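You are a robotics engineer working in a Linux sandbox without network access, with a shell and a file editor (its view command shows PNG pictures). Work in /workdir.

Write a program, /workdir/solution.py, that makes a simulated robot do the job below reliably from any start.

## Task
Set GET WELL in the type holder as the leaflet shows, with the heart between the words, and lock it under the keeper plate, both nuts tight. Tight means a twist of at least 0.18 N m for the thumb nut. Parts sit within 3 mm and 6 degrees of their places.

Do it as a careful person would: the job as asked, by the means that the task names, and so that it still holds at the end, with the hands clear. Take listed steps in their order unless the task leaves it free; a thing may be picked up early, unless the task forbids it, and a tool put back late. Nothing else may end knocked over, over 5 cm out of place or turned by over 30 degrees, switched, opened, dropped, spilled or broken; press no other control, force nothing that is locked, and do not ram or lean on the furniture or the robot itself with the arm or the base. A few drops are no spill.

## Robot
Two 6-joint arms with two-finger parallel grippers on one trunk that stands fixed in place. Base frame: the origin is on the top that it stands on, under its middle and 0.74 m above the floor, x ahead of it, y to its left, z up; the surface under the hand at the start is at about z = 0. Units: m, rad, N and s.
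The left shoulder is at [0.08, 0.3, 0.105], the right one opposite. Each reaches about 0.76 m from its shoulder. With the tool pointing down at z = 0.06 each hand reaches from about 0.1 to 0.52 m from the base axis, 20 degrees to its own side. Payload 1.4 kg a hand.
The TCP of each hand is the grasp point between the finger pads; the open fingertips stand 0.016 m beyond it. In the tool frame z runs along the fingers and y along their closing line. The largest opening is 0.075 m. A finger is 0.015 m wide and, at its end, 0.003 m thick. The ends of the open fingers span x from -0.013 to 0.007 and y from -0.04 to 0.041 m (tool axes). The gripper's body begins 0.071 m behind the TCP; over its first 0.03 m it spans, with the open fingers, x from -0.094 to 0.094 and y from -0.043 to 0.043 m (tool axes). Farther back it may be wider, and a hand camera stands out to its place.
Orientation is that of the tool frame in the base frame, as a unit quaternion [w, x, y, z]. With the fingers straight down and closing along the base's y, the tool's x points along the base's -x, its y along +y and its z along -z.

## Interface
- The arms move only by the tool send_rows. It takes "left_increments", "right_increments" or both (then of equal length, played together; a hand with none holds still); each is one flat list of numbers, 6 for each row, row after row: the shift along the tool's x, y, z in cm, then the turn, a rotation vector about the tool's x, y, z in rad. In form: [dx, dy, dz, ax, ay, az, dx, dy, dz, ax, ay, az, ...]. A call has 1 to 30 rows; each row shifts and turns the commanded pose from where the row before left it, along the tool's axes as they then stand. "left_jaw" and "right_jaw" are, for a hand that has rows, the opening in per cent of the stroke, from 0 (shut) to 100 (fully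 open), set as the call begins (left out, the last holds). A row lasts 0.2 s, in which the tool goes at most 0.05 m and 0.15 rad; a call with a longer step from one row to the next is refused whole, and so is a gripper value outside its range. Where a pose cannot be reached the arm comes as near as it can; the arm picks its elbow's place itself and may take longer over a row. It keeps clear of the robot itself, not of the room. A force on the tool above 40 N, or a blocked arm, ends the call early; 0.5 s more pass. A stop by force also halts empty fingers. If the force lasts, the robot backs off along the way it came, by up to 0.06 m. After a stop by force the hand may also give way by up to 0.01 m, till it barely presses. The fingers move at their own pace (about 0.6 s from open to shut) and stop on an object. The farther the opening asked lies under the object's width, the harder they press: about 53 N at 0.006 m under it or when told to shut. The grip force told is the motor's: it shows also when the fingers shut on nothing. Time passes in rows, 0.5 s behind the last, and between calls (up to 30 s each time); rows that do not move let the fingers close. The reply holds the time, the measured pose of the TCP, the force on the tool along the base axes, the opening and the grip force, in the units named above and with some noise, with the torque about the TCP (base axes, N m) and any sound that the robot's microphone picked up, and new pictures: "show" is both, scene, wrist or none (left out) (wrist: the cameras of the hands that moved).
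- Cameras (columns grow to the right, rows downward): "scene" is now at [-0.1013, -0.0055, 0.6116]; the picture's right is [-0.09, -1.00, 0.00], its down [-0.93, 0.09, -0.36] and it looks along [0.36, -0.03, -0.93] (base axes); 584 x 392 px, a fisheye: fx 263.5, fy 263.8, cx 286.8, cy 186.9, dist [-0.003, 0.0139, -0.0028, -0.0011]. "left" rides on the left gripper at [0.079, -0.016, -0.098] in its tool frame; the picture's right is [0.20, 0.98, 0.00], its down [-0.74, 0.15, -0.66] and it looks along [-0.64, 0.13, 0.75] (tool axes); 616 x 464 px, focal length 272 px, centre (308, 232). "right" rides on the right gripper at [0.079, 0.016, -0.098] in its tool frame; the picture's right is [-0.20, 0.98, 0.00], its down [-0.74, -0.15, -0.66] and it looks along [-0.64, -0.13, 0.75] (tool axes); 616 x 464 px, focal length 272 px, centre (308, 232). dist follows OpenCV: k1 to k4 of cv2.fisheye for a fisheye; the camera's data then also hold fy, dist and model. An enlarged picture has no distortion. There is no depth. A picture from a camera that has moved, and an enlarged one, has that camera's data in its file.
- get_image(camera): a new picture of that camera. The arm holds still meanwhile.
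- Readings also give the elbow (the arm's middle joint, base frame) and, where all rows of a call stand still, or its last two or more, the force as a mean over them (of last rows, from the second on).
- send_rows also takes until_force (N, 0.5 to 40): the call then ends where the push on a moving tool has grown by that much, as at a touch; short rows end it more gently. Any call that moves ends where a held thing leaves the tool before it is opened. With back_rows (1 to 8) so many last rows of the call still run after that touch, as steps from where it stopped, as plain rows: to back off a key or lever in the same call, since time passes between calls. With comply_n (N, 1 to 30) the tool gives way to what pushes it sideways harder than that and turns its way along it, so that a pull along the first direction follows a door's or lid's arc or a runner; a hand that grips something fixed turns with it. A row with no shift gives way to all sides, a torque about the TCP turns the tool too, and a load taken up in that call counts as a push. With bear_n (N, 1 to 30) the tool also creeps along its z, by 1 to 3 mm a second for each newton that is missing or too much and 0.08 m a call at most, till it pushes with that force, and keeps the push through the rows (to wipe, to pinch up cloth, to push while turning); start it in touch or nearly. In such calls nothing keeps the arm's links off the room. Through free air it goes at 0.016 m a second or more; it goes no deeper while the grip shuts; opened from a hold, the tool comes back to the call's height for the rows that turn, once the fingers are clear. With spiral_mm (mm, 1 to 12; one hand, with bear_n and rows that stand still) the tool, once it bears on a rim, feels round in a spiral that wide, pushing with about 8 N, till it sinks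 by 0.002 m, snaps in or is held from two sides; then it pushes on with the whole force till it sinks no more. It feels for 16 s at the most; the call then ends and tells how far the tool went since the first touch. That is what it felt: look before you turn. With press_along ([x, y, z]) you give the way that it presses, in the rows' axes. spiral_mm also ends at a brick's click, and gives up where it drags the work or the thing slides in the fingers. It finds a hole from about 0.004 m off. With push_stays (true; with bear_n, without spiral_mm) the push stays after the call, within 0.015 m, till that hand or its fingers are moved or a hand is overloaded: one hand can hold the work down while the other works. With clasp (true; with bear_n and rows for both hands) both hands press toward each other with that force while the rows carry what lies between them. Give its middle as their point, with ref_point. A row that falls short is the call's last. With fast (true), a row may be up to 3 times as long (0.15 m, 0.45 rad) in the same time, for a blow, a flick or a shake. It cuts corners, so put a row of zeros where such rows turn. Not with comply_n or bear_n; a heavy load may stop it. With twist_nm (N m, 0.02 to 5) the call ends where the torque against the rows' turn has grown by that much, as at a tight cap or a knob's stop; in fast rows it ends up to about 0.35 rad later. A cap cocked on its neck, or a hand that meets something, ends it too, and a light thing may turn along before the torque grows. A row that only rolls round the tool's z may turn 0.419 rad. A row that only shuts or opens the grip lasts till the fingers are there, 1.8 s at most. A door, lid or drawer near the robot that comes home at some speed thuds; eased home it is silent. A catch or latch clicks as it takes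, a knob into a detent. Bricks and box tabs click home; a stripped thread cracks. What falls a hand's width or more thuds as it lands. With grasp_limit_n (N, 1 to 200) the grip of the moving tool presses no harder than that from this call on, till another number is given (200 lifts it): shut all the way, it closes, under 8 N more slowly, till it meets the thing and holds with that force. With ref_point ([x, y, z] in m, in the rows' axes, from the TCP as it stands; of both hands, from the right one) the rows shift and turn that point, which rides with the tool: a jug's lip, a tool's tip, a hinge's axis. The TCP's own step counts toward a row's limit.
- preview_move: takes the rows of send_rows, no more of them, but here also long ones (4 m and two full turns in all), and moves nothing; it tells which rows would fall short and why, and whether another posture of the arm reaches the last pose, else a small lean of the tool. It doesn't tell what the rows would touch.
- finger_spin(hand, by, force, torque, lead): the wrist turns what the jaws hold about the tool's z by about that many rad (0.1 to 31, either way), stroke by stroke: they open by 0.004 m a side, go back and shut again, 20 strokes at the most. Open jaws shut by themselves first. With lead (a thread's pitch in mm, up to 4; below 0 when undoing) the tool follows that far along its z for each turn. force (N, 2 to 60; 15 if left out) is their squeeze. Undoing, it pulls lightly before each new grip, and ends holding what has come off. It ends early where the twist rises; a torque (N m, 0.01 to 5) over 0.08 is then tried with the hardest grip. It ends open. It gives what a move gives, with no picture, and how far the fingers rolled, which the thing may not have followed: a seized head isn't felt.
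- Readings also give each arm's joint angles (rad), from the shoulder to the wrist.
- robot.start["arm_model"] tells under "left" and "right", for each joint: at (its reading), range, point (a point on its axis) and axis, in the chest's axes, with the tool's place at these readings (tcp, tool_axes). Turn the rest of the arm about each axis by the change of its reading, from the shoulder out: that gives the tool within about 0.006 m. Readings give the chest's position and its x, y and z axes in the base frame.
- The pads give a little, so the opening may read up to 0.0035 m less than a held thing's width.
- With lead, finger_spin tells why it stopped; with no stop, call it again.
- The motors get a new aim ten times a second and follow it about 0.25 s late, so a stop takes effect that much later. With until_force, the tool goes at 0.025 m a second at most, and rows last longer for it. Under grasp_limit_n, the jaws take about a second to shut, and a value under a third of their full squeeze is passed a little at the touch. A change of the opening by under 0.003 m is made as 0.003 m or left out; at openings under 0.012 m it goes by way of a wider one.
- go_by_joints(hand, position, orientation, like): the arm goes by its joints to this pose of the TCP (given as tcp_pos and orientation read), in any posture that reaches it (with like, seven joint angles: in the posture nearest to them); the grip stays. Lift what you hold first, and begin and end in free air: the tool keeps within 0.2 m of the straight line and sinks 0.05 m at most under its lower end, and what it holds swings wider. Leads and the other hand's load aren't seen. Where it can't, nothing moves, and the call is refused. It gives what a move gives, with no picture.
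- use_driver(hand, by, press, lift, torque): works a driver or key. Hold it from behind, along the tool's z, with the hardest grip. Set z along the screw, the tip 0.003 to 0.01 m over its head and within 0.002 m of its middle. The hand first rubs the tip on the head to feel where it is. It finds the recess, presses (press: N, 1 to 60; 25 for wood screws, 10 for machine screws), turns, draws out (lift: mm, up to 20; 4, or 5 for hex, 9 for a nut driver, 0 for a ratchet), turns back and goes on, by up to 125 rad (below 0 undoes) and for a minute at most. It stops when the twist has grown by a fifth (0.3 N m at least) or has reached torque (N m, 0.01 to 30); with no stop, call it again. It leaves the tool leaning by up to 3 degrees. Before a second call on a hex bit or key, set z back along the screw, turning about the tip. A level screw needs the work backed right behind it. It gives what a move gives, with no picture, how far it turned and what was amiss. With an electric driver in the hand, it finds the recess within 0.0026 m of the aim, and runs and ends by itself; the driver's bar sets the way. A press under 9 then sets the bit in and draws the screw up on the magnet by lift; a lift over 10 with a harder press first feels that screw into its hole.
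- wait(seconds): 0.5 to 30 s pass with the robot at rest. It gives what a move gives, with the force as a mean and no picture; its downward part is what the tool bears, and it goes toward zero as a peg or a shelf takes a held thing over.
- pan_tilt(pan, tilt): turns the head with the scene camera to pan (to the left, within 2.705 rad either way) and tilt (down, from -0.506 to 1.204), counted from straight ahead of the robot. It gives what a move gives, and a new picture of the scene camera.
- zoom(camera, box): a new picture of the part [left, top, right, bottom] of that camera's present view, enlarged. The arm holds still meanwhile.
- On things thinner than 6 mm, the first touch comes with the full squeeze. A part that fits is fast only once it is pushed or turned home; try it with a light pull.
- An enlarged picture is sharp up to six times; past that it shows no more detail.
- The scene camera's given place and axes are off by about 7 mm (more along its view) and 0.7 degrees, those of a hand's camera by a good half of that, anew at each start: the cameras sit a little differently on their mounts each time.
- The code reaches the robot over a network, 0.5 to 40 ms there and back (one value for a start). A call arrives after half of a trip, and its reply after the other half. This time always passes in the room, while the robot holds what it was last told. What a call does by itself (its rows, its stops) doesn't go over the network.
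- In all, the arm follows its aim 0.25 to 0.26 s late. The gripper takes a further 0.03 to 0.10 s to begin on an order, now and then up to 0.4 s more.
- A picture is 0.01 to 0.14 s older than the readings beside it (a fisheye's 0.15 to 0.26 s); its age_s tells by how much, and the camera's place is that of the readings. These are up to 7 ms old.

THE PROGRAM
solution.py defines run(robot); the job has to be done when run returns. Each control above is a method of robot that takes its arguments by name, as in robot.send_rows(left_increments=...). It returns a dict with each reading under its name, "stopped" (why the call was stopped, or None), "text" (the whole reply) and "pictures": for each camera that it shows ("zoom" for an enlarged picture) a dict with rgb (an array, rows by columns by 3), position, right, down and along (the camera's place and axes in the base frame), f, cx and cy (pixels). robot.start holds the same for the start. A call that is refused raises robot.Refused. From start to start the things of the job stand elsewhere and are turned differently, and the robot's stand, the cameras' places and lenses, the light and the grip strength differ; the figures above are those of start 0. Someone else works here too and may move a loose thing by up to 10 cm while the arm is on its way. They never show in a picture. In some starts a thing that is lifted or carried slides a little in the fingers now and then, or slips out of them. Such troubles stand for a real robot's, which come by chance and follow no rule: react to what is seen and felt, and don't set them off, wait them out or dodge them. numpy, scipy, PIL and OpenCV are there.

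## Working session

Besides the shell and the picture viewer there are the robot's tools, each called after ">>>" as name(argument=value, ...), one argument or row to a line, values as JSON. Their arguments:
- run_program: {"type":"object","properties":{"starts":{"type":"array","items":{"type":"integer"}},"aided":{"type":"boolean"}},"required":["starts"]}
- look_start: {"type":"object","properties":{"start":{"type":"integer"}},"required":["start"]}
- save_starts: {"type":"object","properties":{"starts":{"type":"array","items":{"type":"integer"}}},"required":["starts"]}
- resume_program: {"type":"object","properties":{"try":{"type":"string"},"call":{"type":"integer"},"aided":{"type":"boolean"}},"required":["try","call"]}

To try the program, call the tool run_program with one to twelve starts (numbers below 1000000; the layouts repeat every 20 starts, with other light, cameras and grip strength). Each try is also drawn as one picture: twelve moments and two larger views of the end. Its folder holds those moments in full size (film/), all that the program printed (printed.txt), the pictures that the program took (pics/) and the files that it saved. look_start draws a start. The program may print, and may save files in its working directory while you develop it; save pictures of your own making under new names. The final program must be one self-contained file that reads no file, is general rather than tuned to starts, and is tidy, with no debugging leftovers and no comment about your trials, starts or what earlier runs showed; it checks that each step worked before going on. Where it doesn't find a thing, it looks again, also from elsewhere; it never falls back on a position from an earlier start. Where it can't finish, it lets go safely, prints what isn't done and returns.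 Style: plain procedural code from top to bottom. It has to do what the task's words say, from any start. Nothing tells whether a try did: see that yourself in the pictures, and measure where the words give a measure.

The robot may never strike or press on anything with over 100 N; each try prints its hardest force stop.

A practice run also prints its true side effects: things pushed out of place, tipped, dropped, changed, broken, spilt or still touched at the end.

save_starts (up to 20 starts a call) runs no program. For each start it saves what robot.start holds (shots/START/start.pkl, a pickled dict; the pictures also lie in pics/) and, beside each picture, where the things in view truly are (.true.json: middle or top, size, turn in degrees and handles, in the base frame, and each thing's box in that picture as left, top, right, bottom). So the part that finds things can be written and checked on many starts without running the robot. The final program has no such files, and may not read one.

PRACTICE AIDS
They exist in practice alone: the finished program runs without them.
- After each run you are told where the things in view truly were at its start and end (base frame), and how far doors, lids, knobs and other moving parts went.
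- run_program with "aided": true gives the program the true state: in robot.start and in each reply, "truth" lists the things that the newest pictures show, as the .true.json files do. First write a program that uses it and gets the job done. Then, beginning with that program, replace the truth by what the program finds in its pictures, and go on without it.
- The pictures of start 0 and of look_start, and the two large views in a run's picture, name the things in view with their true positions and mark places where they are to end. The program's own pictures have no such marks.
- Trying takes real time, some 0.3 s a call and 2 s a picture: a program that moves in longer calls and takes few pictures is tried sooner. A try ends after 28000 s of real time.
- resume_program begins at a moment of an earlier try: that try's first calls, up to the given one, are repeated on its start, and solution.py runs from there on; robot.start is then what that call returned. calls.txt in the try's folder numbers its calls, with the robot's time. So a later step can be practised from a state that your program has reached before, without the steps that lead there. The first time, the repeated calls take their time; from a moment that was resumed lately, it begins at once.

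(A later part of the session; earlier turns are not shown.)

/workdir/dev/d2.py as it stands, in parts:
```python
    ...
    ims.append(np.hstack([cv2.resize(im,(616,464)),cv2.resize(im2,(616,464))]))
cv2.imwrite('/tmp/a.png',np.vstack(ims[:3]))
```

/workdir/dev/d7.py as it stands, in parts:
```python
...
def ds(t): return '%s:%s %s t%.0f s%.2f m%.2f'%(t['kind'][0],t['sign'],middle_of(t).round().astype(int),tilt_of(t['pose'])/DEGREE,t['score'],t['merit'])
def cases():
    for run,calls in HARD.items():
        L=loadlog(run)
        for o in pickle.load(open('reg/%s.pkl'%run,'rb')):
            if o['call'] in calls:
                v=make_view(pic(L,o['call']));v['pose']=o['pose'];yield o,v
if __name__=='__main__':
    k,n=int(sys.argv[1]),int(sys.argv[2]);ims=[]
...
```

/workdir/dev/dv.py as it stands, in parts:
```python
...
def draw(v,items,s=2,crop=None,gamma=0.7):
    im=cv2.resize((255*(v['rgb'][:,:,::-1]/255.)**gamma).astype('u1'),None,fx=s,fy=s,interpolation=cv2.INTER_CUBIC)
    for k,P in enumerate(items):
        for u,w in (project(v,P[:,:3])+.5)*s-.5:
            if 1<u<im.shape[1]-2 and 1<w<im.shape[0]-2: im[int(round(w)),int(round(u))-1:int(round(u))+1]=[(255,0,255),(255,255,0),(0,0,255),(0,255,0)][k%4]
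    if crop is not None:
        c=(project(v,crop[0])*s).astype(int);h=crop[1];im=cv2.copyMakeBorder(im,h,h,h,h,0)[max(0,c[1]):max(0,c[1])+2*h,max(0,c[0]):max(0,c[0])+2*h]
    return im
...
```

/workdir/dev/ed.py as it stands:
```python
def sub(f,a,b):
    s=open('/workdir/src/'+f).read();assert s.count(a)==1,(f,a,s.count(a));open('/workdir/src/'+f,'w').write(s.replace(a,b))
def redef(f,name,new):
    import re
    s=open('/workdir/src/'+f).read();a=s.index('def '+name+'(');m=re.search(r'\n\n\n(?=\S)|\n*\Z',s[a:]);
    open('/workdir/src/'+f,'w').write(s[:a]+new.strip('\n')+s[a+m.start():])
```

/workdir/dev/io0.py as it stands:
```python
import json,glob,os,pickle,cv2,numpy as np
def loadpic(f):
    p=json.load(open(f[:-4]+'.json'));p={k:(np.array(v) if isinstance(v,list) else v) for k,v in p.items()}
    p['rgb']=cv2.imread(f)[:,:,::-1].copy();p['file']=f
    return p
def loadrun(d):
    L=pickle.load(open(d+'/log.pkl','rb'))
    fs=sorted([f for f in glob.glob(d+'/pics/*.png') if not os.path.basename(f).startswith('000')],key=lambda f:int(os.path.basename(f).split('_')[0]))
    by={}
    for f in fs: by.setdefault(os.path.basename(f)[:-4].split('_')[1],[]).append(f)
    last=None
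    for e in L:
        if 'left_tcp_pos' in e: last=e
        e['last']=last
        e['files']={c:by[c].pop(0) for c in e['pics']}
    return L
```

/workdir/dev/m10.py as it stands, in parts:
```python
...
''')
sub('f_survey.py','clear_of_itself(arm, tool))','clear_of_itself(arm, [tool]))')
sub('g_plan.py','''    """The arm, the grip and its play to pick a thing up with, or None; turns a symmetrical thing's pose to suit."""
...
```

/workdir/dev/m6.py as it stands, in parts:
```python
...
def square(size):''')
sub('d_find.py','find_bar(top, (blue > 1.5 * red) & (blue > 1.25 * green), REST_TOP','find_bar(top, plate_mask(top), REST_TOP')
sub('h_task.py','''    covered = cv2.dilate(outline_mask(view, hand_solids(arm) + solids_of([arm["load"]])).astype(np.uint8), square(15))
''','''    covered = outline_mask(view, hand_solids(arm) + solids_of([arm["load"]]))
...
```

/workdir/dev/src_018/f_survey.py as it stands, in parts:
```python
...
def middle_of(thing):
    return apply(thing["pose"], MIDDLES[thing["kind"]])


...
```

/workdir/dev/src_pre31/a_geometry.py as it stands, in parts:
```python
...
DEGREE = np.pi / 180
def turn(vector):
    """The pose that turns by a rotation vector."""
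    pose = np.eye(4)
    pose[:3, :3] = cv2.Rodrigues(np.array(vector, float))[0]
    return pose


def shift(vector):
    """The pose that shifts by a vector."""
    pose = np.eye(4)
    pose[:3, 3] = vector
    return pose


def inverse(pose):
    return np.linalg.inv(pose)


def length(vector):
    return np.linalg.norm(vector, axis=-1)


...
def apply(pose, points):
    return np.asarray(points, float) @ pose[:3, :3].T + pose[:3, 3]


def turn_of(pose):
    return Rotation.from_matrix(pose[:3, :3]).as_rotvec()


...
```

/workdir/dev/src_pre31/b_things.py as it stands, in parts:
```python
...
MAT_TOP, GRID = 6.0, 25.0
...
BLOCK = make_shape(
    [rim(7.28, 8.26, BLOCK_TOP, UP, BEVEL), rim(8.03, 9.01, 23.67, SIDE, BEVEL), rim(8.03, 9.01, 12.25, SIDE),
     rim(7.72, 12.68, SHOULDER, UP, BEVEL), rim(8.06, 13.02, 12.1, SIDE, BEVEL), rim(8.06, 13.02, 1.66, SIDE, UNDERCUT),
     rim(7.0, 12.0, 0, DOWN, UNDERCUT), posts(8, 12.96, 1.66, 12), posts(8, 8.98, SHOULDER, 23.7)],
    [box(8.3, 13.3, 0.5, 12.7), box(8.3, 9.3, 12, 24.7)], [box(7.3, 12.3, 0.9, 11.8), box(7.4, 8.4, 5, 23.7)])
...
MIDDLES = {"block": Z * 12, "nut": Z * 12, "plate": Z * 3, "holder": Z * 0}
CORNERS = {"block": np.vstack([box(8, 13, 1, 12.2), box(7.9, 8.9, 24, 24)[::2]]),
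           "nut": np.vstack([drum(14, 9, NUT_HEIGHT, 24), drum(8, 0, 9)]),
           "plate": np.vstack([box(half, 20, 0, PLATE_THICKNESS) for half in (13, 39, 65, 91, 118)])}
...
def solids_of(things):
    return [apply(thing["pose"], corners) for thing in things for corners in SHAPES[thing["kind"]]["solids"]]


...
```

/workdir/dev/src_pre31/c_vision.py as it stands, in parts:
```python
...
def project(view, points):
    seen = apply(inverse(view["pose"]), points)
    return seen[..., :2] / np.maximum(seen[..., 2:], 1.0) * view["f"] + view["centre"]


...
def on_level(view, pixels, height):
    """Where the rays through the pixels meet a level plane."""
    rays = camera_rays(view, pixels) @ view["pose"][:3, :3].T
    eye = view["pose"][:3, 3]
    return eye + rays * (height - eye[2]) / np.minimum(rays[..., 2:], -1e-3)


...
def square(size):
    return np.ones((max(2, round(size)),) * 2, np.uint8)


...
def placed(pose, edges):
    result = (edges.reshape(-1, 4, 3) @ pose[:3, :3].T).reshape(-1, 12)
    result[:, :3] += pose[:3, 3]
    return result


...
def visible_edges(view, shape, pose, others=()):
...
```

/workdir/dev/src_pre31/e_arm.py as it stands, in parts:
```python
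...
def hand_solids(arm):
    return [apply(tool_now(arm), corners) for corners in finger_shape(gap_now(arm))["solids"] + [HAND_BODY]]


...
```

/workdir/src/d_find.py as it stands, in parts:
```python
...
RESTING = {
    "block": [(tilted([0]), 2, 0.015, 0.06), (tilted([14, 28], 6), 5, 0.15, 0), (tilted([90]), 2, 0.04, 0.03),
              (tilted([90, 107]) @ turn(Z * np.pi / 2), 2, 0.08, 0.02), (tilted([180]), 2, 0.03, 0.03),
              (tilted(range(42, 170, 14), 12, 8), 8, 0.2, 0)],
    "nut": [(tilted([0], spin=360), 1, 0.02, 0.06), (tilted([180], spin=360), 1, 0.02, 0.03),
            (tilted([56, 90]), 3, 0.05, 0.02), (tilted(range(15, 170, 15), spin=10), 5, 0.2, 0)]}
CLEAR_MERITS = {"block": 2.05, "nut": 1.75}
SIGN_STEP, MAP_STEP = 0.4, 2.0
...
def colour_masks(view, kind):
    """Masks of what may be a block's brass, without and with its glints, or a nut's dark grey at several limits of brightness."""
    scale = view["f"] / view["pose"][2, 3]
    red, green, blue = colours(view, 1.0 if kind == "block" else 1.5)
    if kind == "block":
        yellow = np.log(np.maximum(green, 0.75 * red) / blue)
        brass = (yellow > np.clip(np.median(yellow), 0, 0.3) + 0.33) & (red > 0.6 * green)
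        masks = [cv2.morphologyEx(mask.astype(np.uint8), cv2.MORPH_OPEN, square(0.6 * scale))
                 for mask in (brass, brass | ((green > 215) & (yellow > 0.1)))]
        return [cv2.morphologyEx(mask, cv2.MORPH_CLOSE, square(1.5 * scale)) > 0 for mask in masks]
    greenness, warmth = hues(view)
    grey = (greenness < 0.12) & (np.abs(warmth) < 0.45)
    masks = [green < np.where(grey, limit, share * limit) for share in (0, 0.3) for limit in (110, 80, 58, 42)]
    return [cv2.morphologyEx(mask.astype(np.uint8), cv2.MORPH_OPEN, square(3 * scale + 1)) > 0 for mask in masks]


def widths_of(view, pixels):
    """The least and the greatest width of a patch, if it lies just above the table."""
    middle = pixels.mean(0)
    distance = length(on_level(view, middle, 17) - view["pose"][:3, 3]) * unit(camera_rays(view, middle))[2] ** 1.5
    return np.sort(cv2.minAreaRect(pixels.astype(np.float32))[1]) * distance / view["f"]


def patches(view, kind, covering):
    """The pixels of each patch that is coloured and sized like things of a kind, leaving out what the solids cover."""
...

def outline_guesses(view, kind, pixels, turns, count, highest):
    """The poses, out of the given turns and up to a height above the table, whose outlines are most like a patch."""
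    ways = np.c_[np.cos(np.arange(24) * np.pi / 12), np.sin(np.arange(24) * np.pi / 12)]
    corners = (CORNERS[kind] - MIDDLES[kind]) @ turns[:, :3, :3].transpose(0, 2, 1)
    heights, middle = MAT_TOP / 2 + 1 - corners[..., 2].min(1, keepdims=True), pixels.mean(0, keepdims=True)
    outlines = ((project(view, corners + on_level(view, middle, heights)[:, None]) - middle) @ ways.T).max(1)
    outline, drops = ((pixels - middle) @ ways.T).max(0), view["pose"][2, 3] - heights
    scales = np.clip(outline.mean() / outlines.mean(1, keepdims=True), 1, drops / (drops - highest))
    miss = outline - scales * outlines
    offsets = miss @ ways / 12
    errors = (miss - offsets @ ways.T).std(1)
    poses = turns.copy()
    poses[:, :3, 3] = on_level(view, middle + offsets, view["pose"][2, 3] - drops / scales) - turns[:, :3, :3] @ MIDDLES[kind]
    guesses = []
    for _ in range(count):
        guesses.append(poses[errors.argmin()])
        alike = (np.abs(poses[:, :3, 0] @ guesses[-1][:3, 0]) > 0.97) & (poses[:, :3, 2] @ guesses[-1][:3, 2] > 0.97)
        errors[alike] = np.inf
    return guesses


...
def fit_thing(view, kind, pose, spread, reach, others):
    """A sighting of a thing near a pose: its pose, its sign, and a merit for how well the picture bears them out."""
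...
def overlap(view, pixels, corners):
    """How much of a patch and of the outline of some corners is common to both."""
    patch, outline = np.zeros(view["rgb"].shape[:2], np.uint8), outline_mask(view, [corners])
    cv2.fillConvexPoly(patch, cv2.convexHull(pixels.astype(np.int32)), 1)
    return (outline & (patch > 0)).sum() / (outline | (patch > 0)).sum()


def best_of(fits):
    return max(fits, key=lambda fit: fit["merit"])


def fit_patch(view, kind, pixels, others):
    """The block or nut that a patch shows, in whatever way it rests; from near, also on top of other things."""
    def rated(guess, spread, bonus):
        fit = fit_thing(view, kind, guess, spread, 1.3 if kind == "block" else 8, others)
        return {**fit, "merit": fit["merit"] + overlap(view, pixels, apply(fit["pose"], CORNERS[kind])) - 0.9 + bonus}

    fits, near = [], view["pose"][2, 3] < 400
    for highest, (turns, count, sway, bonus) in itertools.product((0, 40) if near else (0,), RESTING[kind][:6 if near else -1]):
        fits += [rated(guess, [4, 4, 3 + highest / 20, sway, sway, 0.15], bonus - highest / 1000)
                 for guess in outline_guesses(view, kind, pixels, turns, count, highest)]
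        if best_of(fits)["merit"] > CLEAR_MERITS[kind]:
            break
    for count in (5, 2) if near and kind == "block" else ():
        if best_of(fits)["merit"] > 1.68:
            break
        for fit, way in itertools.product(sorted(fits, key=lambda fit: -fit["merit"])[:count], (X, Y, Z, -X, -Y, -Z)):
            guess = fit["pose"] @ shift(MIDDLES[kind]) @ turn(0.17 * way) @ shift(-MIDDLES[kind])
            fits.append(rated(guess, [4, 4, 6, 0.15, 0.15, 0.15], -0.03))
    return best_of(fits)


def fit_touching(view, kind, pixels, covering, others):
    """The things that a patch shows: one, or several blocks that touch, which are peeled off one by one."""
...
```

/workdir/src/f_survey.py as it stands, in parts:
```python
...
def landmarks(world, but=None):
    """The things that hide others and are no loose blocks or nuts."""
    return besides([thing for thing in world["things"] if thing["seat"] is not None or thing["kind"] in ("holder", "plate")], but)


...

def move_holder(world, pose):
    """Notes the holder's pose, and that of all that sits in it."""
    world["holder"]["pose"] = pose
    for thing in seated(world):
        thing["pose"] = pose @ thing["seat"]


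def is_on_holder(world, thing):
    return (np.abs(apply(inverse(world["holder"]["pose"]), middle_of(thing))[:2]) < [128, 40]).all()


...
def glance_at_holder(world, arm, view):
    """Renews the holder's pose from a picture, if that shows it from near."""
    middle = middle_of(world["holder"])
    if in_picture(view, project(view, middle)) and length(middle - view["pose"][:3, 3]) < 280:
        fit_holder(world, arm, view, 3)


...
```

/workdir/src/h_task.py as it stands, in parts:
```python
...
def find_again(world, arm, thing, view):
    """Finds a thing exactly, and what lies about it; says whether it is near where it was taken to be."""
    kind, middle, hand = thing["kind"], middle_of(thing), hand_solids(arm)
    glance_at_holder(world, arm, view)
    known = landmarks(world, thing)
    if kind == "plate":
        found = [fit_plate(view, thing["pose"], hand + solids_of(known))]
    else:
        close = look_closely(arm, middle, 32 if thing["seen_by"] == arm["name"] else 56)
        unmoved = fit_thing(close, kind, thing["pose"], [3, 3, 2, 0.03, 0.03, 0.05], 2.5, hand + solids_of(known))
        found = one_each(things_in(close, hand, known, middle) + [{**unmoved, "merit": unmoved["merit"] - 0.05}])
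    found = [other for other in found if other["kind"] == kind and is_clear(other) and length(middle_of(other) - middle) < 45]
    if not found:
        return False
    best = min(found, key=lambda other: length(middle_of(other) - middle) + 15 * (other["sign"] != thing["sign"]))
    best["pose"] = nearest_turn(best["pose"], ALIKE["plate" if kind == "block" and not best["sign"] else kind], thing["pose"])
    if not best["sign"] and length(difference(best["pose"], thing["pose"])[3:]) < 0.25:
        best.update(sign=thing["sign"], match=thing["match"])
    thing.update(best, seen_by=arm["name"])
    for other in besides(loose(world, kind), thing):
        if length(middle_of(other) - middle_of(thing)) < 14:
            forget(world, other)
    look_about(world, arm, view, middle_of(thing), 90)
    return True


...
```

```bash
cd /workdir/dev && cat shim.py w1.py dv.py brief.sh seg.sh; ls ../runs | tail -20; df -h /workdir | tail -1
```

```text
# ======== dev shim
import lzma as _lz, pickle as _pk, traceback as _tb, time as _time, base64 as _b64
np.set_printoptions(precision=2,suppress=True,linewidth=170)
LOG=[]
class Spy:
    def __init__(s,robot):
        s.r=robot;s.start=robot.start;s.Refused=robot.Refused;s.keep('start',{},robot.start)
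    def keep(s,name,kw,r):
        e={k:v for k,v in r.items() if k!='pictures'};e['pictures']={}
        for c,p in r.get('pictures',{}).items():
            e['pictures'][c]={k:v for k,v in p.items() if k!='rgb'}
        LOG.append((name,kw,e))
    def __getattr__(s,name):
        def f(**kw):
            try: r=getattr(s.r,name)(**kw)
            except s.Refused as x: LOG.append((name,kw,str(x)));raise
            s.keep(name,kw,r);return r
        return f
def say(*a): print('[%d]'%(len(LOG)-1),*[round(float(x),2) if isinstance(x,(float,np.floating)) else x for x in a])
def dd(a,b): return (difference(a,b)*[1,1,1,1/DEGREE,1/DEGREE,1/DEGREE]).round(1)
def ps(p): return '(%.1f %.1f %.1f yaw %.1f tilt %.1f)'%(*p[:3,3],heading(p)/DEGREE,tilt_of(p)/DEGREE)
def watch(name,after):
    f=globals()[name]
    def g(*a,**k):
        n=len(LOG);r=f(*a,**k);after(r,len(LOG)-n,*a,**k);return r
    globals()[name]=g
_run=globals().get('run')
def run(robot):
    t=_time.process_time()
    try: globals().get('experiment',_run)(Spy(robot))
    except Exception: print(_tb.format_exc())
    finally:
        if 'REPLAY' not in globals(): _pk.dump(_lz.compress(_pk.dumps(LOG)),open('log.pkl','wb'))
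        print('calls',len(LOG),'cpu %.0f'%(_time.process_time()-t));print('\n'*3000)
def thaw(robot):
    import zlib
    w=_pk.loads(zlib.decompress(_b64.b64decode(STATE)));w['robot']=robot
    for a in w['arms'].values(): a['robot']=robot
    for t in w['things']:
        for i in t.pop('gi',[]): t['grip']=SETTING_GRIPS[t['kind']][i]
    return w
def tn(t): return '%s:%s'%(t['kind'],t['sign'])
def _tl(w): return ['%s%s %.2f/%.2f %s%s%s'%(t['sign'] or t['kind'],'' if tilt_of(t['pose'])<.1 else '/t%d'%(tilt_of(t['pose'])/DEGREE),t['match'],t['merit'],middle_of(t).round().astype(int),'!' if t['seen_by'] else '','T' if t['taken'] else '') for t in w['things'] if t['seat'] is None]
_LT=[]
def _things(w,tag):
    l=_tl(w);new=[x for x in l if x not in _LT];_LT[:]=l
    if new or tag=='survey': say(tag,' | '.join(l if tag=='survey' else new))
watch('survey',lambda r,n,w:(_things(w,'survey'),say('shift',w['scene_shift'][:3,3])))
watch('look_about',lambda r,n,w,a,*k:_things(w,'  about'))
SC=[]
def _sc(name):
    f=globals()[name]
    def g(view,shape,*a,**k):
        r=f(view,shape,*a,**k);SC.append(([n for n in SHAPES if SHAPES[n] is shape]+['?'])[0][0]+'%.2f'%r[1]);return r
    globals()[name]=g
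_sc('fit_edges');_sc('search_edges')
def sc(n=4):
    r=' '.join(SC[-n:]);SC.clear();return r
watch('find_holder',lambda r,n,w:say('holder',ps(w['holder']['pose']),n))
watch('choose_grip',lambda r,n,w,t,s:say('grip',tn(t),ps(t['pose']),*(['NONE'] if r is None else [r[0]['name'],'w',r[1]['width'],'set' if any(r[1] is g for g in SETTING_GRIPS[t['kind']]) else 'relay','lean %.0f'%(lean_of(t['pose']@r[1]['tool'])/DEGREE),'play',r[2]]),'calls',n))
watch('find_again',lambda r,n,w,a,t,v:say(' found',r,tn(t),ps(t['pose']),'s %.2f m %.2f %.2f'%(t.get('score',0),t.get('merit',0),t['match'])))
watch('study',lambda r,n,w,t:say(' studied',tn(t),n))
def hs(t):
    off=inverse(t['grip']['tool'])@inverse(t['held']);return 'held off %s %s'%(off[:3,3].round(1),(turn_of(off)/DEGREE).round(1))
watch('pick_up',lambda r,n,w,a,t,g,p:say(' picked',n,'gap %.1f'%gap_now(a),hs(t),t['seen_held'],sc(3)))
watch('choose_spot',lambda r,n,w,a,s:say(' spot',ps(r)))
watch('lay_down',lambda r,n,w,a,s:say(' laid',n))
def _si(r,n,w,a,s,reach):
    R=w['holder']['pose'][:3,:3];d=r@R
    say('  sight',(d.mean(0) if len(d)>2 else d.ravel()).round(1),'max %.1f'%length(r[:,:2]).max(),hs(a['load']),ps(w['holder']['pose']),sc(3),'F',a['reading'][a['name']+'_force'])
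watch('sight',_si)
watch('sits_right',lambda r,n,w,a,t,s:say(' sits',r,tn(t),dd(inverse(w['holder']['pose'])@t['pose'],s),sc(3)))
watch('free_hands',lambda r,n,w:say('freed',w['fallen'] and ps(w['fallen']['pose'])))
watch('fit_arm',lambda r,n,arm,S:say('calibrated',arm['name'],arm['offsets']*1e3,arm['mount'][:3,3],'grid',ps(arm['grid']),len(S)))
watch('turn_nut',lambda r,n,w,a,s,o:say('  turn',r,'h %.1f'%(s[2,3]-11),'T',a['reading'][a['name']+'_ft_torque'],'gf',a['reading'][a['name']+'_gripper_force'],'roll %.2f'%polar(a,tool_now(a))[5]))
watch('draw_tight',lambda r,n,w,a,s:say('  tight',r,n,'h %.1f'%(s[2,3]-11),[e[2][a['name']+'_ft_torque'][2] for e in LOG[-n:]]))
MV=[]
watch('move_to',lambda r,n,a,t,within=1.0,points=HAND_POINTS,**k:(MV.append(n),say('   move_to off',n,'%.1f/%.1f'%(farthest(tool_now(a),t,points),within),'elbow %.2f'%joints_now(a)[2]) if farthest(tool_now(a),t,points)>within+1 else 0))
import glob,os,sys,json,pickle
for f in sorted(glob.glob('/workdir/src/[a-y]_*.py')): exec(compile(open(f).read(),f,'exec'))
sys.path.append('/workdir');from mont import mont
from io0 import loadpic,loadrun
np.set_printoptions(precision=3,suppress=True,linewidth=170)
def V(f):
    if not f.startswith('/'): f=glob.glob('/workdir/runs/'+f.split(':')[0]+'*/pics/'+f.split(':')[1]+'*.png')[-1]
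    v=make_view(loadpic(f));v['file']=f;return v
def draw(v,items,s=2,crop=None,gamma=0.7):
    im=cv2.resize((255*(v['rgb'][:,:,::-1]/255.)**gamma).astype('u1'),None,fx=s,fy=s,interpolation=cv2.INTER_CUBIC)
    for k,P in enumerate(items):
        for u,w in (project(v,P[:,:3])+.5)*s-.5:
            if 1<u<im.shape[1]-2 and 1<w<im.shape[0]-2: im[int(round(w)),int(round(u))-1:int(round(u))+1]=[(255,0,255),(255,255,0),(0,0,255),(0,255,0)][k%4]
    if crop is not None:
        c=(project(v,crop[0])*s).astype(int);h=crop[1];im=cv2.copyMakeBorder(im,h,h,h,h,0)[max(0,c[1]):max(0,c[1])+2*h,max(0,c[0]):max(0,c[0])+2*h]
    return im
def bundle(obs,model,par,fixed,widths=(3,2,2,1.5,1.5,1,1,.8,.8),damp=3.):
    """obs: dicts view,pose,spread,(others),(key),(arg); poses sharing key are one"""
    names=[k for k in par if k not in fixed];K=len(names);keys=sorted({o.setdefault('key',i) for i,o in enumerate(obs)},key=str)
    for o in obs: o.setdefault('about',o['pose'])
    for wd in widths:
        H=np.zeros((K+6*len(keys),)*2);b=np.zeros(len(H));sc=[]
        for o in obs:
            v=o['view'];arg=o.get('arg',());M=model(par,*arg);E=M['edges'];vis=visible_edges(v,M,o['pose'],o.get('others',()))
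            ok=(E[:,None,:6]==vis[None,:,:6]).all(2).any(1)
            e=placed(o['pose'],E[ok]);w_=max(.7,wd*v['f']/900);n,m,w=nearest_edges(v,e,w_);p0=project(v,e[:,:3])
            J=np.zeros((len(m),len(H)));i=K+6*keys.index(o['key'])
            for k in range(K): J[:,k]=((project(v,apply(o['pose'],model({**par,names[k]:par[names[k]]+1e-4},*arg)['edges'][ok,:3]))-p0)*n).sum(1)/1e-4
            for k in range(6): J[:,i+k]=((project(v,apply(nudged(o['pose'],np.eye(6)[k]*1e-5),E[ok,:3]))-p0)*n).sum(1)/1e-5
            W=w/(1+(m/w_)**2)**2;H+=(J.T*W)@J;b+=(J.T*W)@m;F=1/np.square(o['spread'],dtype=float);H[i:i+6,i:i+6]+=np.diag(F);b[i:i+6]+=F*difference(o['about'],o['pose'])
            sc.append(np.mean(w*np.exp(-.5*m*m)))
        dx=np.linalg.solve(H+np.diag([damp]*K+[1e-6]*6*len(keys)),b)
        for k in range(K): par[names[k]]+=dx[k]
        for o in obs: i=K+6*keys.index(o['key']);o['pose']=nudged(o['pose'],dx[i:i+6])
    print(np.round(sc,2));print({k:round(float(v),2) for k,v in par.items()})
def tool_read(r,h):
    q=r[h+'_orientation'];T=shift(1000*np.array(r[h+'_tcp_pos']));T[:3,:3]=Rotation.from_quat([*q[1:],q[0]]).as_matrix();return T
import lzma
def rundir(name): return glob.glob('/workdir/runs/'+name)[0] if '*' in name else '/workdir/runs/'+name
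def loadlog(name):
    d=rundir(name);L=pickle.loads(lzma.decompress(pickle.load(open(d+'/log.pkl','rb'))))
    by={}
    for f in sorted(glob.glob(d+'/pics/*.png'),key=lambda f:int(os.path.basename(f).split('_')[0])): by.setdefault(os.path.basename(f)[:-4].split('_')[1],[]).append(f)
    for n,kw,r in L:
        if isinstance(r,dict):
            for c,p in r['pictures'].items(): p['file']=by[c].pop(0) if by.get(c) else None
    return L
def pic(L,i,c=None):
    P=L[i][2]['pictures'];p=dict(P[c or list(P)[0]]);p['rgb']=cv2.imread(p['file'])[:,:,::-1].copy();return p
def truth0(s):
    th={}
    for c in ['scene','left','right']:
        for t in json.load(open(f'/workdir/shots/{s%20}/pics/000_{c}.true.json'))['things']: th[(t['name'],tuple(t['centre']))]=t
    return list(th.values())
#!/bin/bash
for d in /workdir/runs/$1_*; do echo "== $(basename $d): taps $(grep -c ' sight ' $d/printed.txt) picks $(grep -c ' picked ' $d/printed.txt) off $(grep -c 'move_to off' $d/printed.txt)"; grep -E 'Trying|Not done|GET WELL|Traceback|Error|^calls|sits False|found False' $d/printed.txt | cut -c1-${2:-170} | uniq -c | head -${3:-14}; grep ' tight ' $d/printed.txt | sed -E 's/(\[[0-9]+\]) +tight (\w+ [0-9]+ h \S+).*, (.*, .*)\]/\1 \2 \3/' | tr '\n' ';'; echo; done
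#!/bin/bash
# seg.sh RUN from to [width]
grep -v '^$' /workdir/runs/$1/printed.txt | awk -v a=$2 -v b=$3 '/^\[[0-9]+\]/{n=substr($1,2)+0} n>=a&&n<=b' | cut -c1-${4:-200}
026_start57
027_start57
028_start57
029_start57
030_start60
030_start61
030_start62
030_start63
030_start64
030_start65
030_start66
030_start68
030_start69
030_start72
030_start73
030_start77
031_start10
031_start3
031_start62
031_start8
/dev/vda        252G  8.5G   73G  11% /
```

```bash
cd /workdir/dev && cat > /tmp/e1.py <<'EOF'
from ed import *
sub('d_find.py','''    """Masks of what may be a block's brass, without and with its glints, or a nut's dark grey at several limits of brightness."""''','''    """Masks of what may be a block's brass, with and without glints and red, or a nut's dark grey at several limits of brightness."""''')
sub('d_find.py','''        masks = [cv2.morphologyEx(mask.astype(np.uint8), cv2.MORPH_OPEN, square(0.6 * scale))
                 for mask in (brass, brass | ((green > 215) & (yellow > 0.1)))]''','''        shiny = brass | ((green > 215) & (yellow > 0.1))
        masks = [cv2.morphologyEx(mask.astype(np.uint8), cv2.MORPH_OPEN, square(0.6 * scale))
                 for mask in (brass, shiny, shiny & (red < 1.6 * green))]''')
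redef('f_survey.py','move_holder','''
def move_holder(world, pose):
    """Notes the holder's pose, and that of all that sits in it or lies on it."""
    back = inverse(world["holder"]["pose"])
    for thing in [thing for thing in world["things"] if is_on_holder(world, thing)]:
        thing["pose"] = pose @ (back @ thing["pose"] if thing["seat"] is None else thing["seat"])
''')
sub('h_task.py','''    kind, middle, hand = thing["kind"], middle_of(thing), hand_solids(arm)
    glance_at_holder(world, arm, view)
    known = landmarks(world, thing)
''','''    glance_at_holder(world, arm, view)
    kind, middle, hand, known = thing["kind"], middle_of(thing), hand_solids(arm), landmarks(world, thing)
''')
EOF
python /tmp/e1.py; export OMP_NUM_THREADS=1 OPENBLAS_NUM_THREADS=1; (python d7.py 0 2 > /tmp/o0 & python d7.py 1 2 > /tmp/o1; wait); sort /tmp/o0 /tmp/o1 | cut -c1-230
```

```text
_start3 353 ['b:None [ 287 -118   23] t118 s0.78 m1.68'] -> ['b:None [ 287 -118   23] t118 s0.78 m1.68'] 1.4s
_start3 367 ['b:None [309 -95  28] t62 s0.73 m1.57', 'n:None [311 -66  18] t138 s0.61 m1.37'] -> ['b:None [309 -95  28] t62 s0.73 m1.57', 'n:None [311 -66  18] t138 s0.61 m1.37'] 10.1s
_start3 411 ['b:None [ 287 -119   21] t124 s0.76 m1.62'] -> ['b:None [ 287 -119   21] t124 s0.76 m1.62'] 1.4s
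_start3 476 ['b:None [ 288 -116   19] t86 s0.74 m1.54'] -> ['b:None [ 288 -116   19] t86 s0.74 m1.54'] 1.5s
_start3 720 ['b:None [ 315 -101   19] t103 s0.58 m1.39'] -> ['b:None [ 315 -101   19] t103 s0.58 m1.39'] 7.6s
_start3 725 ['b:None [ 313 -105   33] t163 s0.48 m1.36'] -> ['b:None [ 313 -105   33] t163 s0.48 m1.36'] 2.2s
_start3 729 ['b:None [ 314 -101   14] t102 s0.63 m1.37'] -> ['b:None [ 314 -101   14] t102 s0.63 m1.37'] 7.1s
_start3 738 ['b:None [ 310 -104   27] t147 s0.63 m1.45'] -> ['b:None [ 310 -104   27] t147 s0.63 m1.45'] 1.7s
_start3 743 ['b:None [ 311 -101   23] t101 s0.50 m1.34'] -> ['b:None [ 311 -101   23] t101 s0.50 m1.34'] 8.3s
_start3 838 ['b:None [ 319 -101   16] t101 s0.63 m1.36'] -> ['b:None [ 319 -101   16] t101 s0.63 m1.36'] 7.9s
_start3 850 ['b:None [ 312 -106   21] t143 s0.62 m1.45'] -> ['b:None [ 312 -106   21] t143 s0.62 m1.45'] 1.9s
_start3 860 ['b:None [ 310 -102   24] t69 s0.39 m1.33'] -> ['b:None [ 310 -102   24] t69 s0.39 m1.33'] 2.6s
_start3 921 ['b:None [303 -97  17] t110 s0.63 m1.31'] -> ['b:None [303 -97  17] t110 s0.63 m1.31'] 8.4s
_start8 394 ['b:None [ 329 -135   17] t130 s0.59 m1.39'] -> ['b:None [ 329 -135   17] t130 s0.59 m1.39'] 2.0s
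_start8 397 ['b:None [ 329 -135   17] t130 s0.53 m1.35'] -> ['b:None [ 329 -135   17] t130 s0.53 m1.35'] 3.0s
_start8 401 ['b:None [ 321 -136   22] t114 s0.59 m1.43'] -> ['b:None [ 321 -136   22] t114 s0.59 m1.43'] 2.9s
_start8 402 ['b:None [ 321 -134   17] t112 s0.61 m1.46'] -> ['b:None [ 321 -134   17] t112 s0.61 m1.46'] 3.6s
_start8 447 ['n:None [ 329 -122   15] t67 s0.95 m1.58'] -> ['n:None [ 329 -122   15] t67 s0.95 m1.58'] 1.1s
_start8 504 [] -> [] 1.1s
_start8 559 ['n:None [ 314 -231   18] t120 s0.53 m1.32'] -> ['n:None [ 314 -231   18] t120 s0.53 m1.32'] 1.0s
start10 565 ['b:None [ 230 -196   33] t89 s0.68 m1.59'] -> ['b:None [ 230 -196   33] t89 s0.68 m1.59'] 2.3s
start10 863 ['n:None [ 236 -205   17] t62 s0.88 m1.50'] -> ['n:None [ 236 -205   17] t62 s0.88 m1.50'] 0.9s
start62 116 ['b:None [319 -59  20] t79 s0.60 m1.42'] -> ['b:None [314 -65  31] t87 s0.77 m1.63'] 2.0s
start62 123 [] -> ['b:None [314 -64  30] t88 s0.80 m1.67'] 9.4s
start62 406 ['b:None [314 -75  36] t113 s0.73 m1.60'] -> ['b:None [314 -75  36] t113 s0.73 m1.60'] 2.5s
start62 699 ['b:W [307 -80  25] t2 s0.59 m1.85'] -> ['b:W [307 -80  25] t2 s0.59 m1.85'] 1.8s
start62 704 ['b:None [307 -70  10] t75 s0.69 m1.51'] -> ['b:None [307 -70  10] t75 s0.69 m1.51'] 2.7s
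start62 705 ['b:None [305 -71  15] t0 s0.61 m1.32'] -> ['b:None [305 -71  15] t0 s0.61 m1.32'] 3.5s
start62 713 ['b:W [307 -80  26] t1 s0.61 m1.87'] -> ['b:W [307 -80  26] t1 s0.61 m1.87'] 2.0sTraceback (most recent call last):
  File "/tmp/e1.py", line 1, in <module>
    from ed import *
ModuleNotFoundError: No module named 'ed'
```

```bash
cd /workdir/dev && PYTHONPATH=. python /tmp/e1.py; export OMP_NUM_THREADS=1 OPENBLAS_NUM_THREADS=1; (python d7.py 0 2 > /tmp/o0 & python d7.py 1 2 > /tmp/o1; wait); sort /tmp/o0 /tmp/o1 | cut -c1-230 | grep -E ' (504|447|720|394) '
```

```text
_start3 720 ['b:None [ 315 -101   19] t103 s0.58 m1.39'] -> ['b:None [ 315 -101   19] t103 s0.58 m1.39'] 7.4s
_start8 394 ['b:None [ 329 -135   17] t130 s0.59 m1.39'] -> ['b:None [ 329 -135   17] t130 s0.59 m1.39'] 1.6s
_start8 447 ['n:None [ 329 -122   15] t67 s0.95 m1.58'] -> ['n:None [ 329 -122   15] t67 s0.95 m1.58'] 1.2s
_start8 504 [] -> [] 0.8s
```

View /tmp/h0.png

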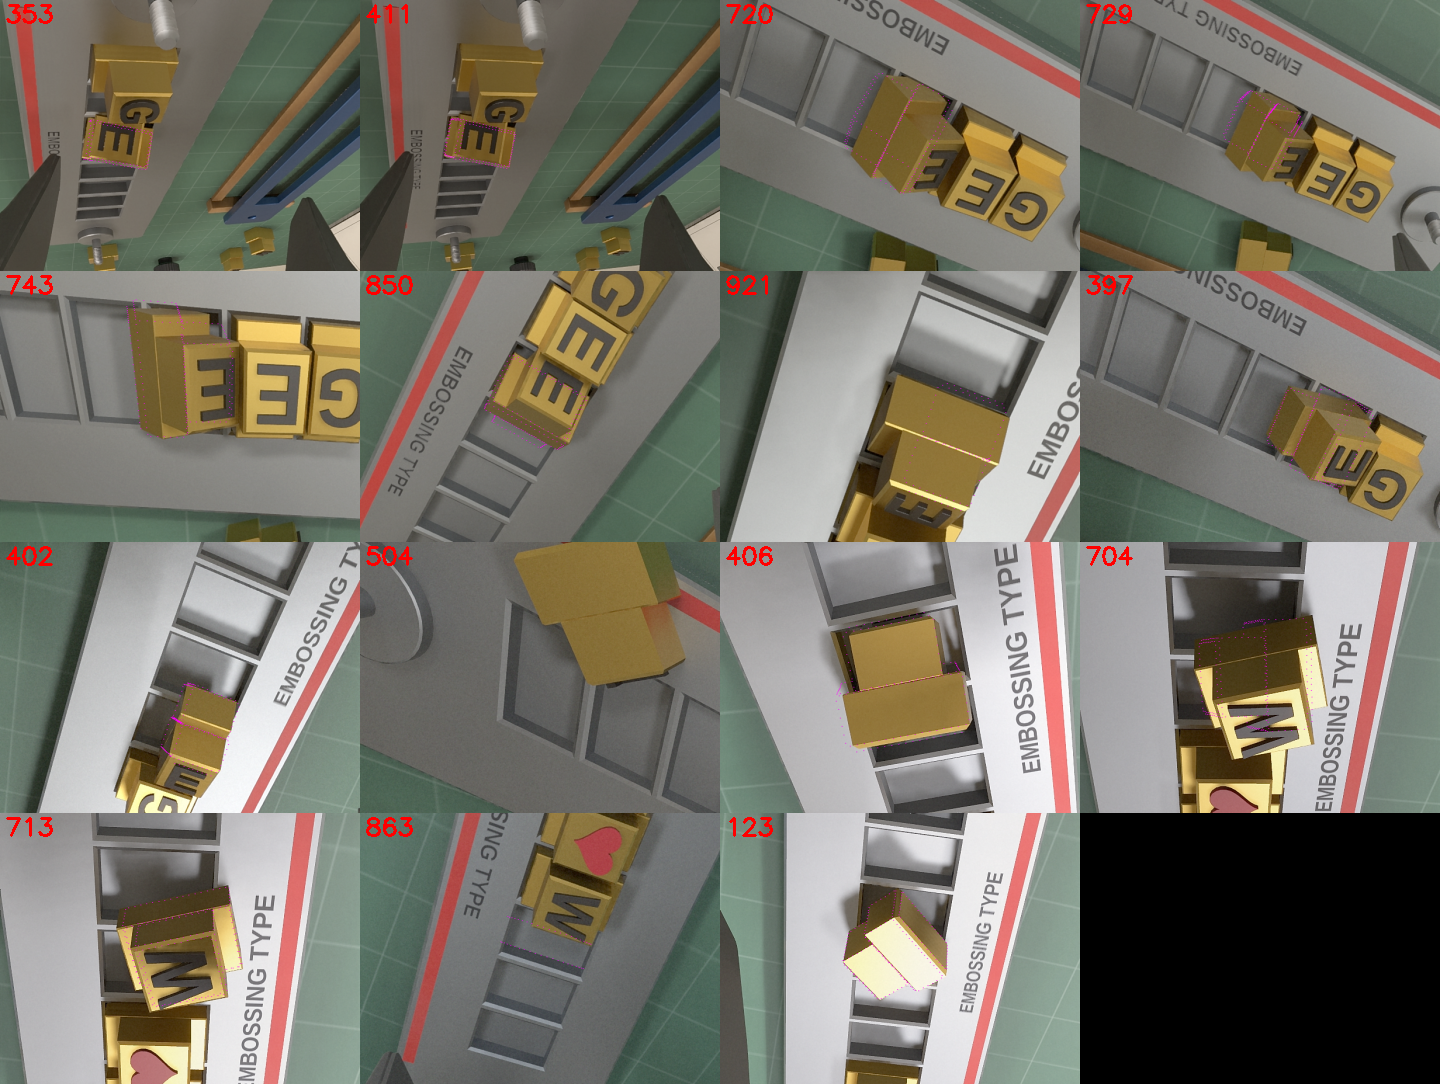

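```bash
cd /workdir/dev && cp -r ../src src_pre32 && cat > /tmp/e2.py <<'EOF'
from ed import *
redef('d_find.py','outline_guesses','''
def outline_guesses(view, kind, pixels, turns, count, lifts):
    """The poses, out of the given turns and within two heights above the table, whose outlines are most like a patch.

    A thing that lies on others may be partly hidden, so its outline may stand out beyond the patch.
    """
    ways = np.c_[np.cos(np.arange(24) * np.pi / 12), np.sin(np.arange(24) * np.pi / 12)]
    corners = (CORNERS[kind] - MIDDLES[kind]) @ turns[:, :3, :3].transpose(0, 2, 1)
    heights, middle = MAT_TOP / 2 + 1 - corners[..., 2].min(1, keepdims=True), pixels.mean(0, keepdims=True)
    outlines = ((project(view, corners + on_level(view, middle, heights)[:, None]) - middle) @ ways.T).max(1)
    outline, drops = ((pixels - middle) @ ways.T).max(0), view["pose"][2, 3] - heights
    scales = np.clip(outline.mean() / outlines.mean(1, keepdims=True), drops / (drops - lifts[0]), drops / (drops - lifts[1]))
    miss, offsets = outline - scales * outlines, 0
    for _ in range(10 if lifts[0] else 1):
        steps = miss / (1 + (np.minimum(miss, 0) / (0.1 * outline.mean())) ** 2 * (lifts[0] > 0)) @ ways / 12
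        miss, offsets = miss - steps @ ways.T, offsets + steps
    errors = length(np.maximum(miss, -0.1 * outline.mean())) if lifts[0] else miss.std(1)
    poses = turns.copy()
    poses[:, :3, 3] = on_level(view, middle + offsets, view["pose"][2, 3] - drops / scales) - turns[:, :3, :3] @ MIDDLES[kind]
    guesses = []
    for _ in range(count):
        guesses.append(poses[errors.argmin()])
        alike = (np.abs(poses[:, :3, 0] @ guesses[-1][:3, 0]) > 0.97) & (poses[:, :3, 2] @ guesses[-1][:3, 2] > 0.97)
        errors[alike] = np.inf
    return guesses
''')
redef('d_find.py','fit_patch','''
def fit_patch(view, kind, pixels, others):
    """The block or nut that a patch shows, in whatever way it rests; from near, also on top of other things."""
    def rated(guess, spread, bonus):
        fit = fit_thing(view, kind, guess, spread, 1.3 if kind == "block" else 8, others)
        sunk = any((faces @ np.r_[middle_of(fit), 1]).max() < 0 for faces in hulls)
        return {**fit, "merit": fit["merit"] + overlap(view, pixels, apply(fit["pose"], CORNERS[kind])) - 0.9 + bonus - 0.4 * sunk}

    fits, near, hulls = [], view["pose"][2, 3] < 400, [ConvexHull(corners).equations for corners in others]
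    for lifts, (turns, count, sway, bonus) in itertools.product(LIFTS[:3 if near else 1], RESTING[kind][:6 if near else -1]):
        fits += [rated(guess, [4, 4, 3 + lifts[1] / 20, sway, sway, 0.15], bonus - lifts[1] / 1000)
                 for guess in outline_guesses(view, kind, pixels, turns, count, lifts)]
        if best_of(fits)["merit"] > CLEAR_MERITS[kind]:
            break
    for count in (5, 2) if near and kind == "block" else ():
        if best_of(fits)["merit"] > 1.68:
            break
        for fit, way in itertools.product(sorted(fits, key=lambda fit: -fit["merit"])[:count], (X, Y, Z, -X, -Y, -Z)):
            guess = fit["pose"] @ shift(MIDDLES[kind]) @ turn(0.17 * way) @ shift(-MIDDLES[kind])
            fits.append(rated(guess, [4, 4, 6, 0.15, 0.15, 0.15], -0.03))
    return best_of(fits)
''')
sub('d_find.py','''CLEAR_MERITS = {''','''LIFTS = [(0, 0), (0, 40), (14, 22)]
CLEAR_MERITS = {''')
EOF
PYTHONPATH=. python /tmp/e2.py; export OMP_NUM_THREADS=1 OPENBLAS_NUM_THREADS=1; (python d7.py 0 2 > /tmp/o0 & python d7.py 1 2 > /tmp/o1; wait); sort /tmp/o0 /tmp/o1 | sed -E 's/\[.b:None.*\] ->/->/' | cut -c1-230
```

```text
_start3 353 -> ['b:E [284 -99  32] t70 s0.72 m1.92'] 1.4s
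_start3 367 -> ['b:None [309 -95  28] t62 s0.73 m1.57'] 13.8s
_start3 411 -> ['b:E [284 -98  33] t69 s0.66 m1.85'] 1.4s
_start3 476 -> ['b:E [ 285 -100   31] t67 s0.86 m2.12'] 2.0s
_start3 720 -> [] 10.8s
_start3 725 -> ['b:None [ 313 -105   33] t163 s0.48 m1.36'] 3.5s
_start3 729 -> [] 9.8s
_start3 738 -> ['b:None [ 310 -104   27] t147 s0.63 m1.45'] 1.9s
_start3 743 -> ['b:None [311 -99  26] t94 s0.49 m1.32'] 10.7s
_start3 838 -> [] 10.3s
_start3 850 -> ['b:None [310 -96  39] t72 s0.42 m1.34'] 2.3s
_start3 860 -> ['b:None [ 313 -106   34] t88 s0.49 m1.38'] 3.4s
_start3 921 -> ['b:None [ 314 -107   37] t88 s0.43 m1.33'] 12.3s
_start8 394 -> [] 2.5s
_start8 397 -> [] 4.0s
_start8 401 -> ['b:F [ 323 -139   35] t41 s0.63 m1.70'] 4.0s
_start8 402 -> ['b:E [ 323 -139   34] t44 s0.63 m1.70'] 5.2s
_start8 447 ['n:None [ 329 -122   15] t67 s0.95 m1.58'] -> [] 2.0s
_start8 504 [] -> [] 1.5s
_start8 559 ['n:None [ 314 -231   18] t120 s0.53 m1.32'] -> ['b:None [ 288 -231   31] t90 s0.70 m1.66'] 4.1s
start10 565 -> ['b:None [ 230 -196   33] t89 s0.68 m1.59'] 2.8s
start10 863 ['n:None [ 236 -205   17] t62 s0.88 m1.50'] -> [] 1.6s
start62 116 -> ['b:None [314 -65  31] t87 s0.77 m1.63'] 2.2s
start62 123 [] -> ['b:None [314 -64  30] t88 s0.80 m1.67'] 14.7s
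start62 406 -> ['b:None [314 -74  34] t114 s0.74 m1.63'] 3.1s
start62 699 ['b:W [307 -80  25] t2 s0.59 m1.85'] -> ['b:W [308 -84  35] t0 s0.90 m2.21'] 2.6s
start62 704 -> ['b:W [309 -85  35] t0 s0.90 m2.08'] 2.8s
start62 705 -> ['b:W [309 -84  35] t0 s0.91 m2.06'] 3.3s
start62 713 ['b:W [307 -80  26] t1 s0.61 m1.87'] -> ['b:W [308 -84  35] t0 s0.93 m2.24'] 3.2s
```

```bash
cd /workdir/dev && cat > d8.py <<'EOF'
from d7 import *
k,n=int(sys.argv[1]),int(sys.argv[2])
for i,(o,v) in enumerate([c for c in cases() if c[0]['call'] in (367,720,725,729,738,743,838,850,860,921,394,397,401)]):
    if i%n!=k: continue
    others=[*o['hand'],*solids_of(o['known'])];cov=[*o['hand'],*solids_of([t for t in o['known'] if t['kind']=='block'])]
    for px in patches(v,'block',cov):
        if length(on_level(v,px,o['near'][2])-o['near']).min()>28: continue
        res=[]
        for r,g in enumerate(outline_guesses(v,'block',px,RESTING['block'][5][0],120,(14,22))):
            f=fit_thing(v,'block',g,[4,4,4,.2,.2,.15],1.3,others);ov=overlap(v,px,apply(f['pose'],CORNERS['block']));f['merit']+=ov-.9;res.append((f['merit'],r,ov,f))
        res.sort(key=lambda x:-x[0])
        print(o['call'],len(px),widths_of(v,px).round(),[(r,'%.2f'%ov,ds(f)) for m,r,ov,f in res[:3]],flush=True)
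EOF
export OMP_NUM_THREADS=1 OPENBLAS_NUM_THREADS=1; (python d8.py 0 2 > /tmp/o0 & python d8.py 1 2 > /tmp/o1; wait); sort -n /tmp/o0 /tmp/o1 | cut -c1-260
```

```text
367 40786 [31. 32.] [(34, '0.88', 'b:None [ 310 -101   37] t73 s0.51 m1.39'), (44, '0.86', 'b:None [ 311 -105   46] t69 s0.47 m1.33'), (19, '0.91', 'b:None [ 310 -102   40] t81 s0.41 m1.32')]
394 17666 [25. 28.] [(5, '0.83', 'b:None [ 322 -138   34] t71 s0.42 m1.25'), (6, '0.84', 'b:None [ 323 -139   34] t112 s0.38 m1.22'), (67, '0.87', 'b:None [ 323 -140   34] t100 s0.32 m1.19')]
397 17047 [25. 28.] [(4, '0.85', 'b:None [ 321 -139   34] t72 s0.42 m1.27'), (6, '0.84', 'b:None [ 322 -139   34] t111 s0.38 m1.22'), (7, '0.83', 'b:None [ 321 -140   36] t71 s0.38 m1.21')]
401 12275 [21. 30.] [(25, '0.87', 'b:None [ 321 -142   34] t67 s0.57 m1.44'), (10, '0.88', 'b:None [ 323 -138   28] t116 s0.54 m1.42'), (0, '0.83', 'b:None [ 321 -137   30] t124 s0.52 m1.35')]
720 20749 [23. 32.] [(85, '0.76', 'b:E [ 309 -100   34] t52 s0.41 m1.46'), (4, '0.92', 'b:None [ 306 -104   40] t125 s0.36 m1.28'), (57, '0.87', 'b:None [ 304 -105   46] t124 s0.35 m1.22')]
725 16992 [22. 30.] [(10, '0.92', 'b:None [ 313 -104   32] t154 s0.40 m1.32'), (28, '0.75', 'b:None [ 313 -107   35] t169 s0.53 m1.28'), (0, '0.94', 'b:None [ 315 -109   43] t94 s0.34 m1.28')]
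729 12506 [23. 31.] [(1, '0.88', 'b:None [ 310 -100   31] t152 s0.39 m1.28'), (5, '0.90', 'b:None [ 310 -101   34] t145 s0.36 m1.26'), (45, '0.88', 'b:None [ 308 -101   33] t155 s0.37 m1.25')]
738 8916 [20. 29.] [(9, '0.76', 'b:E [311 -99  31] t41 s0.87 m2.01'), (4, '0.84', 'b:None [ 309 -101   32] t148 s0.56 m1.40'), (26, '0.88', 'b:None [309 -98  39] t75 s0.50 m1.38')]
743 29812 [23. 33.] [(35, '0.86', 'b:E [311 -99  32] t41 s0.52 m1.75'), (13, '0.85', 'b:None [312 -98  29] t89 s0.50 m1.35'), (9, '0.87', 'b:None [ 311 -100   27] t98 s0.40 m1.27')]
838 19639 [23. 32.] [(4, '0.92', 'b:None [ 306 -103   42] t122 s0.37 m1.30'), (7, '0.92', 'b:None [ 308 -102   38] t58 s0.34 m1.26'), (12, '0.92', 'b:None [ 308 -102   36] t99 s0.33 m1.26')]
850 14183 [21. 30.] [(8, '0.78', 'b:E [311 -99  30] t43 s0.88 m2.04'), (5, '0.94', 'b:None [310 -96  39] t72 s0.43 m1.36'), (62, '0.81', 'b:None [ 310 -103   29] t140 s0.52 m1.33')]
860 9036 [18. 29.] [(9, '0.92', 'b:None [ 313 -106   34] t96 s0.45 m1.37'), (61, '0.86', 'b:None [ 313 -106   34] t152 s0.45 m1.30'), (82, '0.86', 'b:None [ 311 -104   31] t142 s0.40 m1.26')]
921 29631 [20. 30.] [(30, '0.93', 'b:None [ 312 -106   36] t151 s0.39 m1.33'), (1, '0.92', 'b:None [ 313 -107   37] t70 s0.31 m1.22'), (15, '0.88', 'b:None [ 313 -105   35] t96 s0.34 m1.22')]
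```

```bash
cd /workdir/dev && cat > d9.py <<'EOF'
from d7 import *
C={o['call']:(o,v) for o,v in cases() if '031_start3' in o['run'] or '031_start8' in o['run']}
def env(c):
    o,v=C[c];others=[*o['hand'],*solids_of(o['known'])];cov=[*o['hand'],*solids_of([t for t in o['known'] if t['kind']=='block'])]
    P=[px for px in patches(v,'block',cov) if length(on_level(v,px,o['near'][2])-o['near']).min()<28]
    return o,v,others,P,[t for t in o['known'] if t['kind']=='holder'][0]['pose']
if __name__=='__main__':
  T={};ims=[]
  for src,calls,R in ((738,(720,725,729,738,743,838,850,860,921),5),(401,(394,397,401,402),1)):
    o,v,others,P,H=env(src)
    f=best_of([fit_thing(v,'block',g,[4,4,4,.2,.2,.15],1.3,others) for r in (1,5) for g in outline_guesses(v,'block',P[0],RESTING['block'][r][0],40,(14,22))])
    rel=inverse(H)@f['pose'];print(ds(f),turn_of(rel)/DEGREE)
    for c in calls:
        o,v,others,P,H=env(c)
        f=fit_thing(v,'block',H@rel,[4,4,3,.1,.1,.1],5,others);f=fit_thing(v,'block',f['pose'],[4,4,3,.1,.1,.1],1.3,others);T[c]=f['pose']
        print(c,ds(f),[ '%.2f'%overlap(v,px,apply(f['pose'],CORNERS['block'])) for px in P])
        im=draw(v,[placed(f['pose'],visible_edges(v,BLOCK,f['pose']))],1)
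        cv2.polylines(im,[cv2.convexHull(px.astype(np.int32)) for px in P],True,(255,255,0),1)
        im=cv2.resize(im,(360,271),interpolation=cv2.INTER_AREA);cv2.putText(im,str(c),(5,22),0,0.8,(0,0,255),2);ims.append(im)
  while len(ims)%4: ims.append(0*ims[0])
  cv2.imwrite('/tmp/a.png',np.vstack([np.hstack(ims[j:j+4]) for j in range(0,len(ims),4)]));pickle.dump(T,open('truth_hard.pkl','wb'))
EOF
export OMP_NUM_THREADS=1 OPENBLAS_NUM_THREADS=1; python d9.py
```

```text
b:E [311 -99  31] t41 s0.87 m2.15 [ -0.286 -40.779  -0.059]
720 b:E [311 -99  31] t41 s0.83 m2.10 ['0.78']
725 b:E [ 312 -100   31] t41 s0.84 m2.12 ['0.73']
729 b:E [311 -99  31] t41 s0.86 m2.13 ['0.78']
738 b:E [311 -99  31] t41 s0.88 m2.16 ['0.76']
743 b:E [311 -99  31] t41 s0.87 m2.14 ['0.88']
838 b:E [311 -99  31] t43 s0.83 m2.10 ['0.79']
850 b:E [311 -99  30] t43 s0.87 m2.15 ['0.78']
860 b:E [312 -99  31] t43 s0.86 m2.15 ['0.66']
921 b:E [312 -99  31] t42 s0.78 m2.05 ['0.69']
b:None [ 321 -142   34] t67 s0.57 m1.47 [ 44.908 -55.239 -65.457]
394 b:None [ 322 -140   33] t68 s0.29 m1.19 ['0.77']
397 b:None [ 320 -140   34] t68 s0.28 m1.18 ['0.73']
401 b:None [ 320 -141   33] t65 s0.47 m1.37 ['0.78']
402 b:None [ 321 -141   32] t66 s0.64 m1.54 ['0.80']
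```

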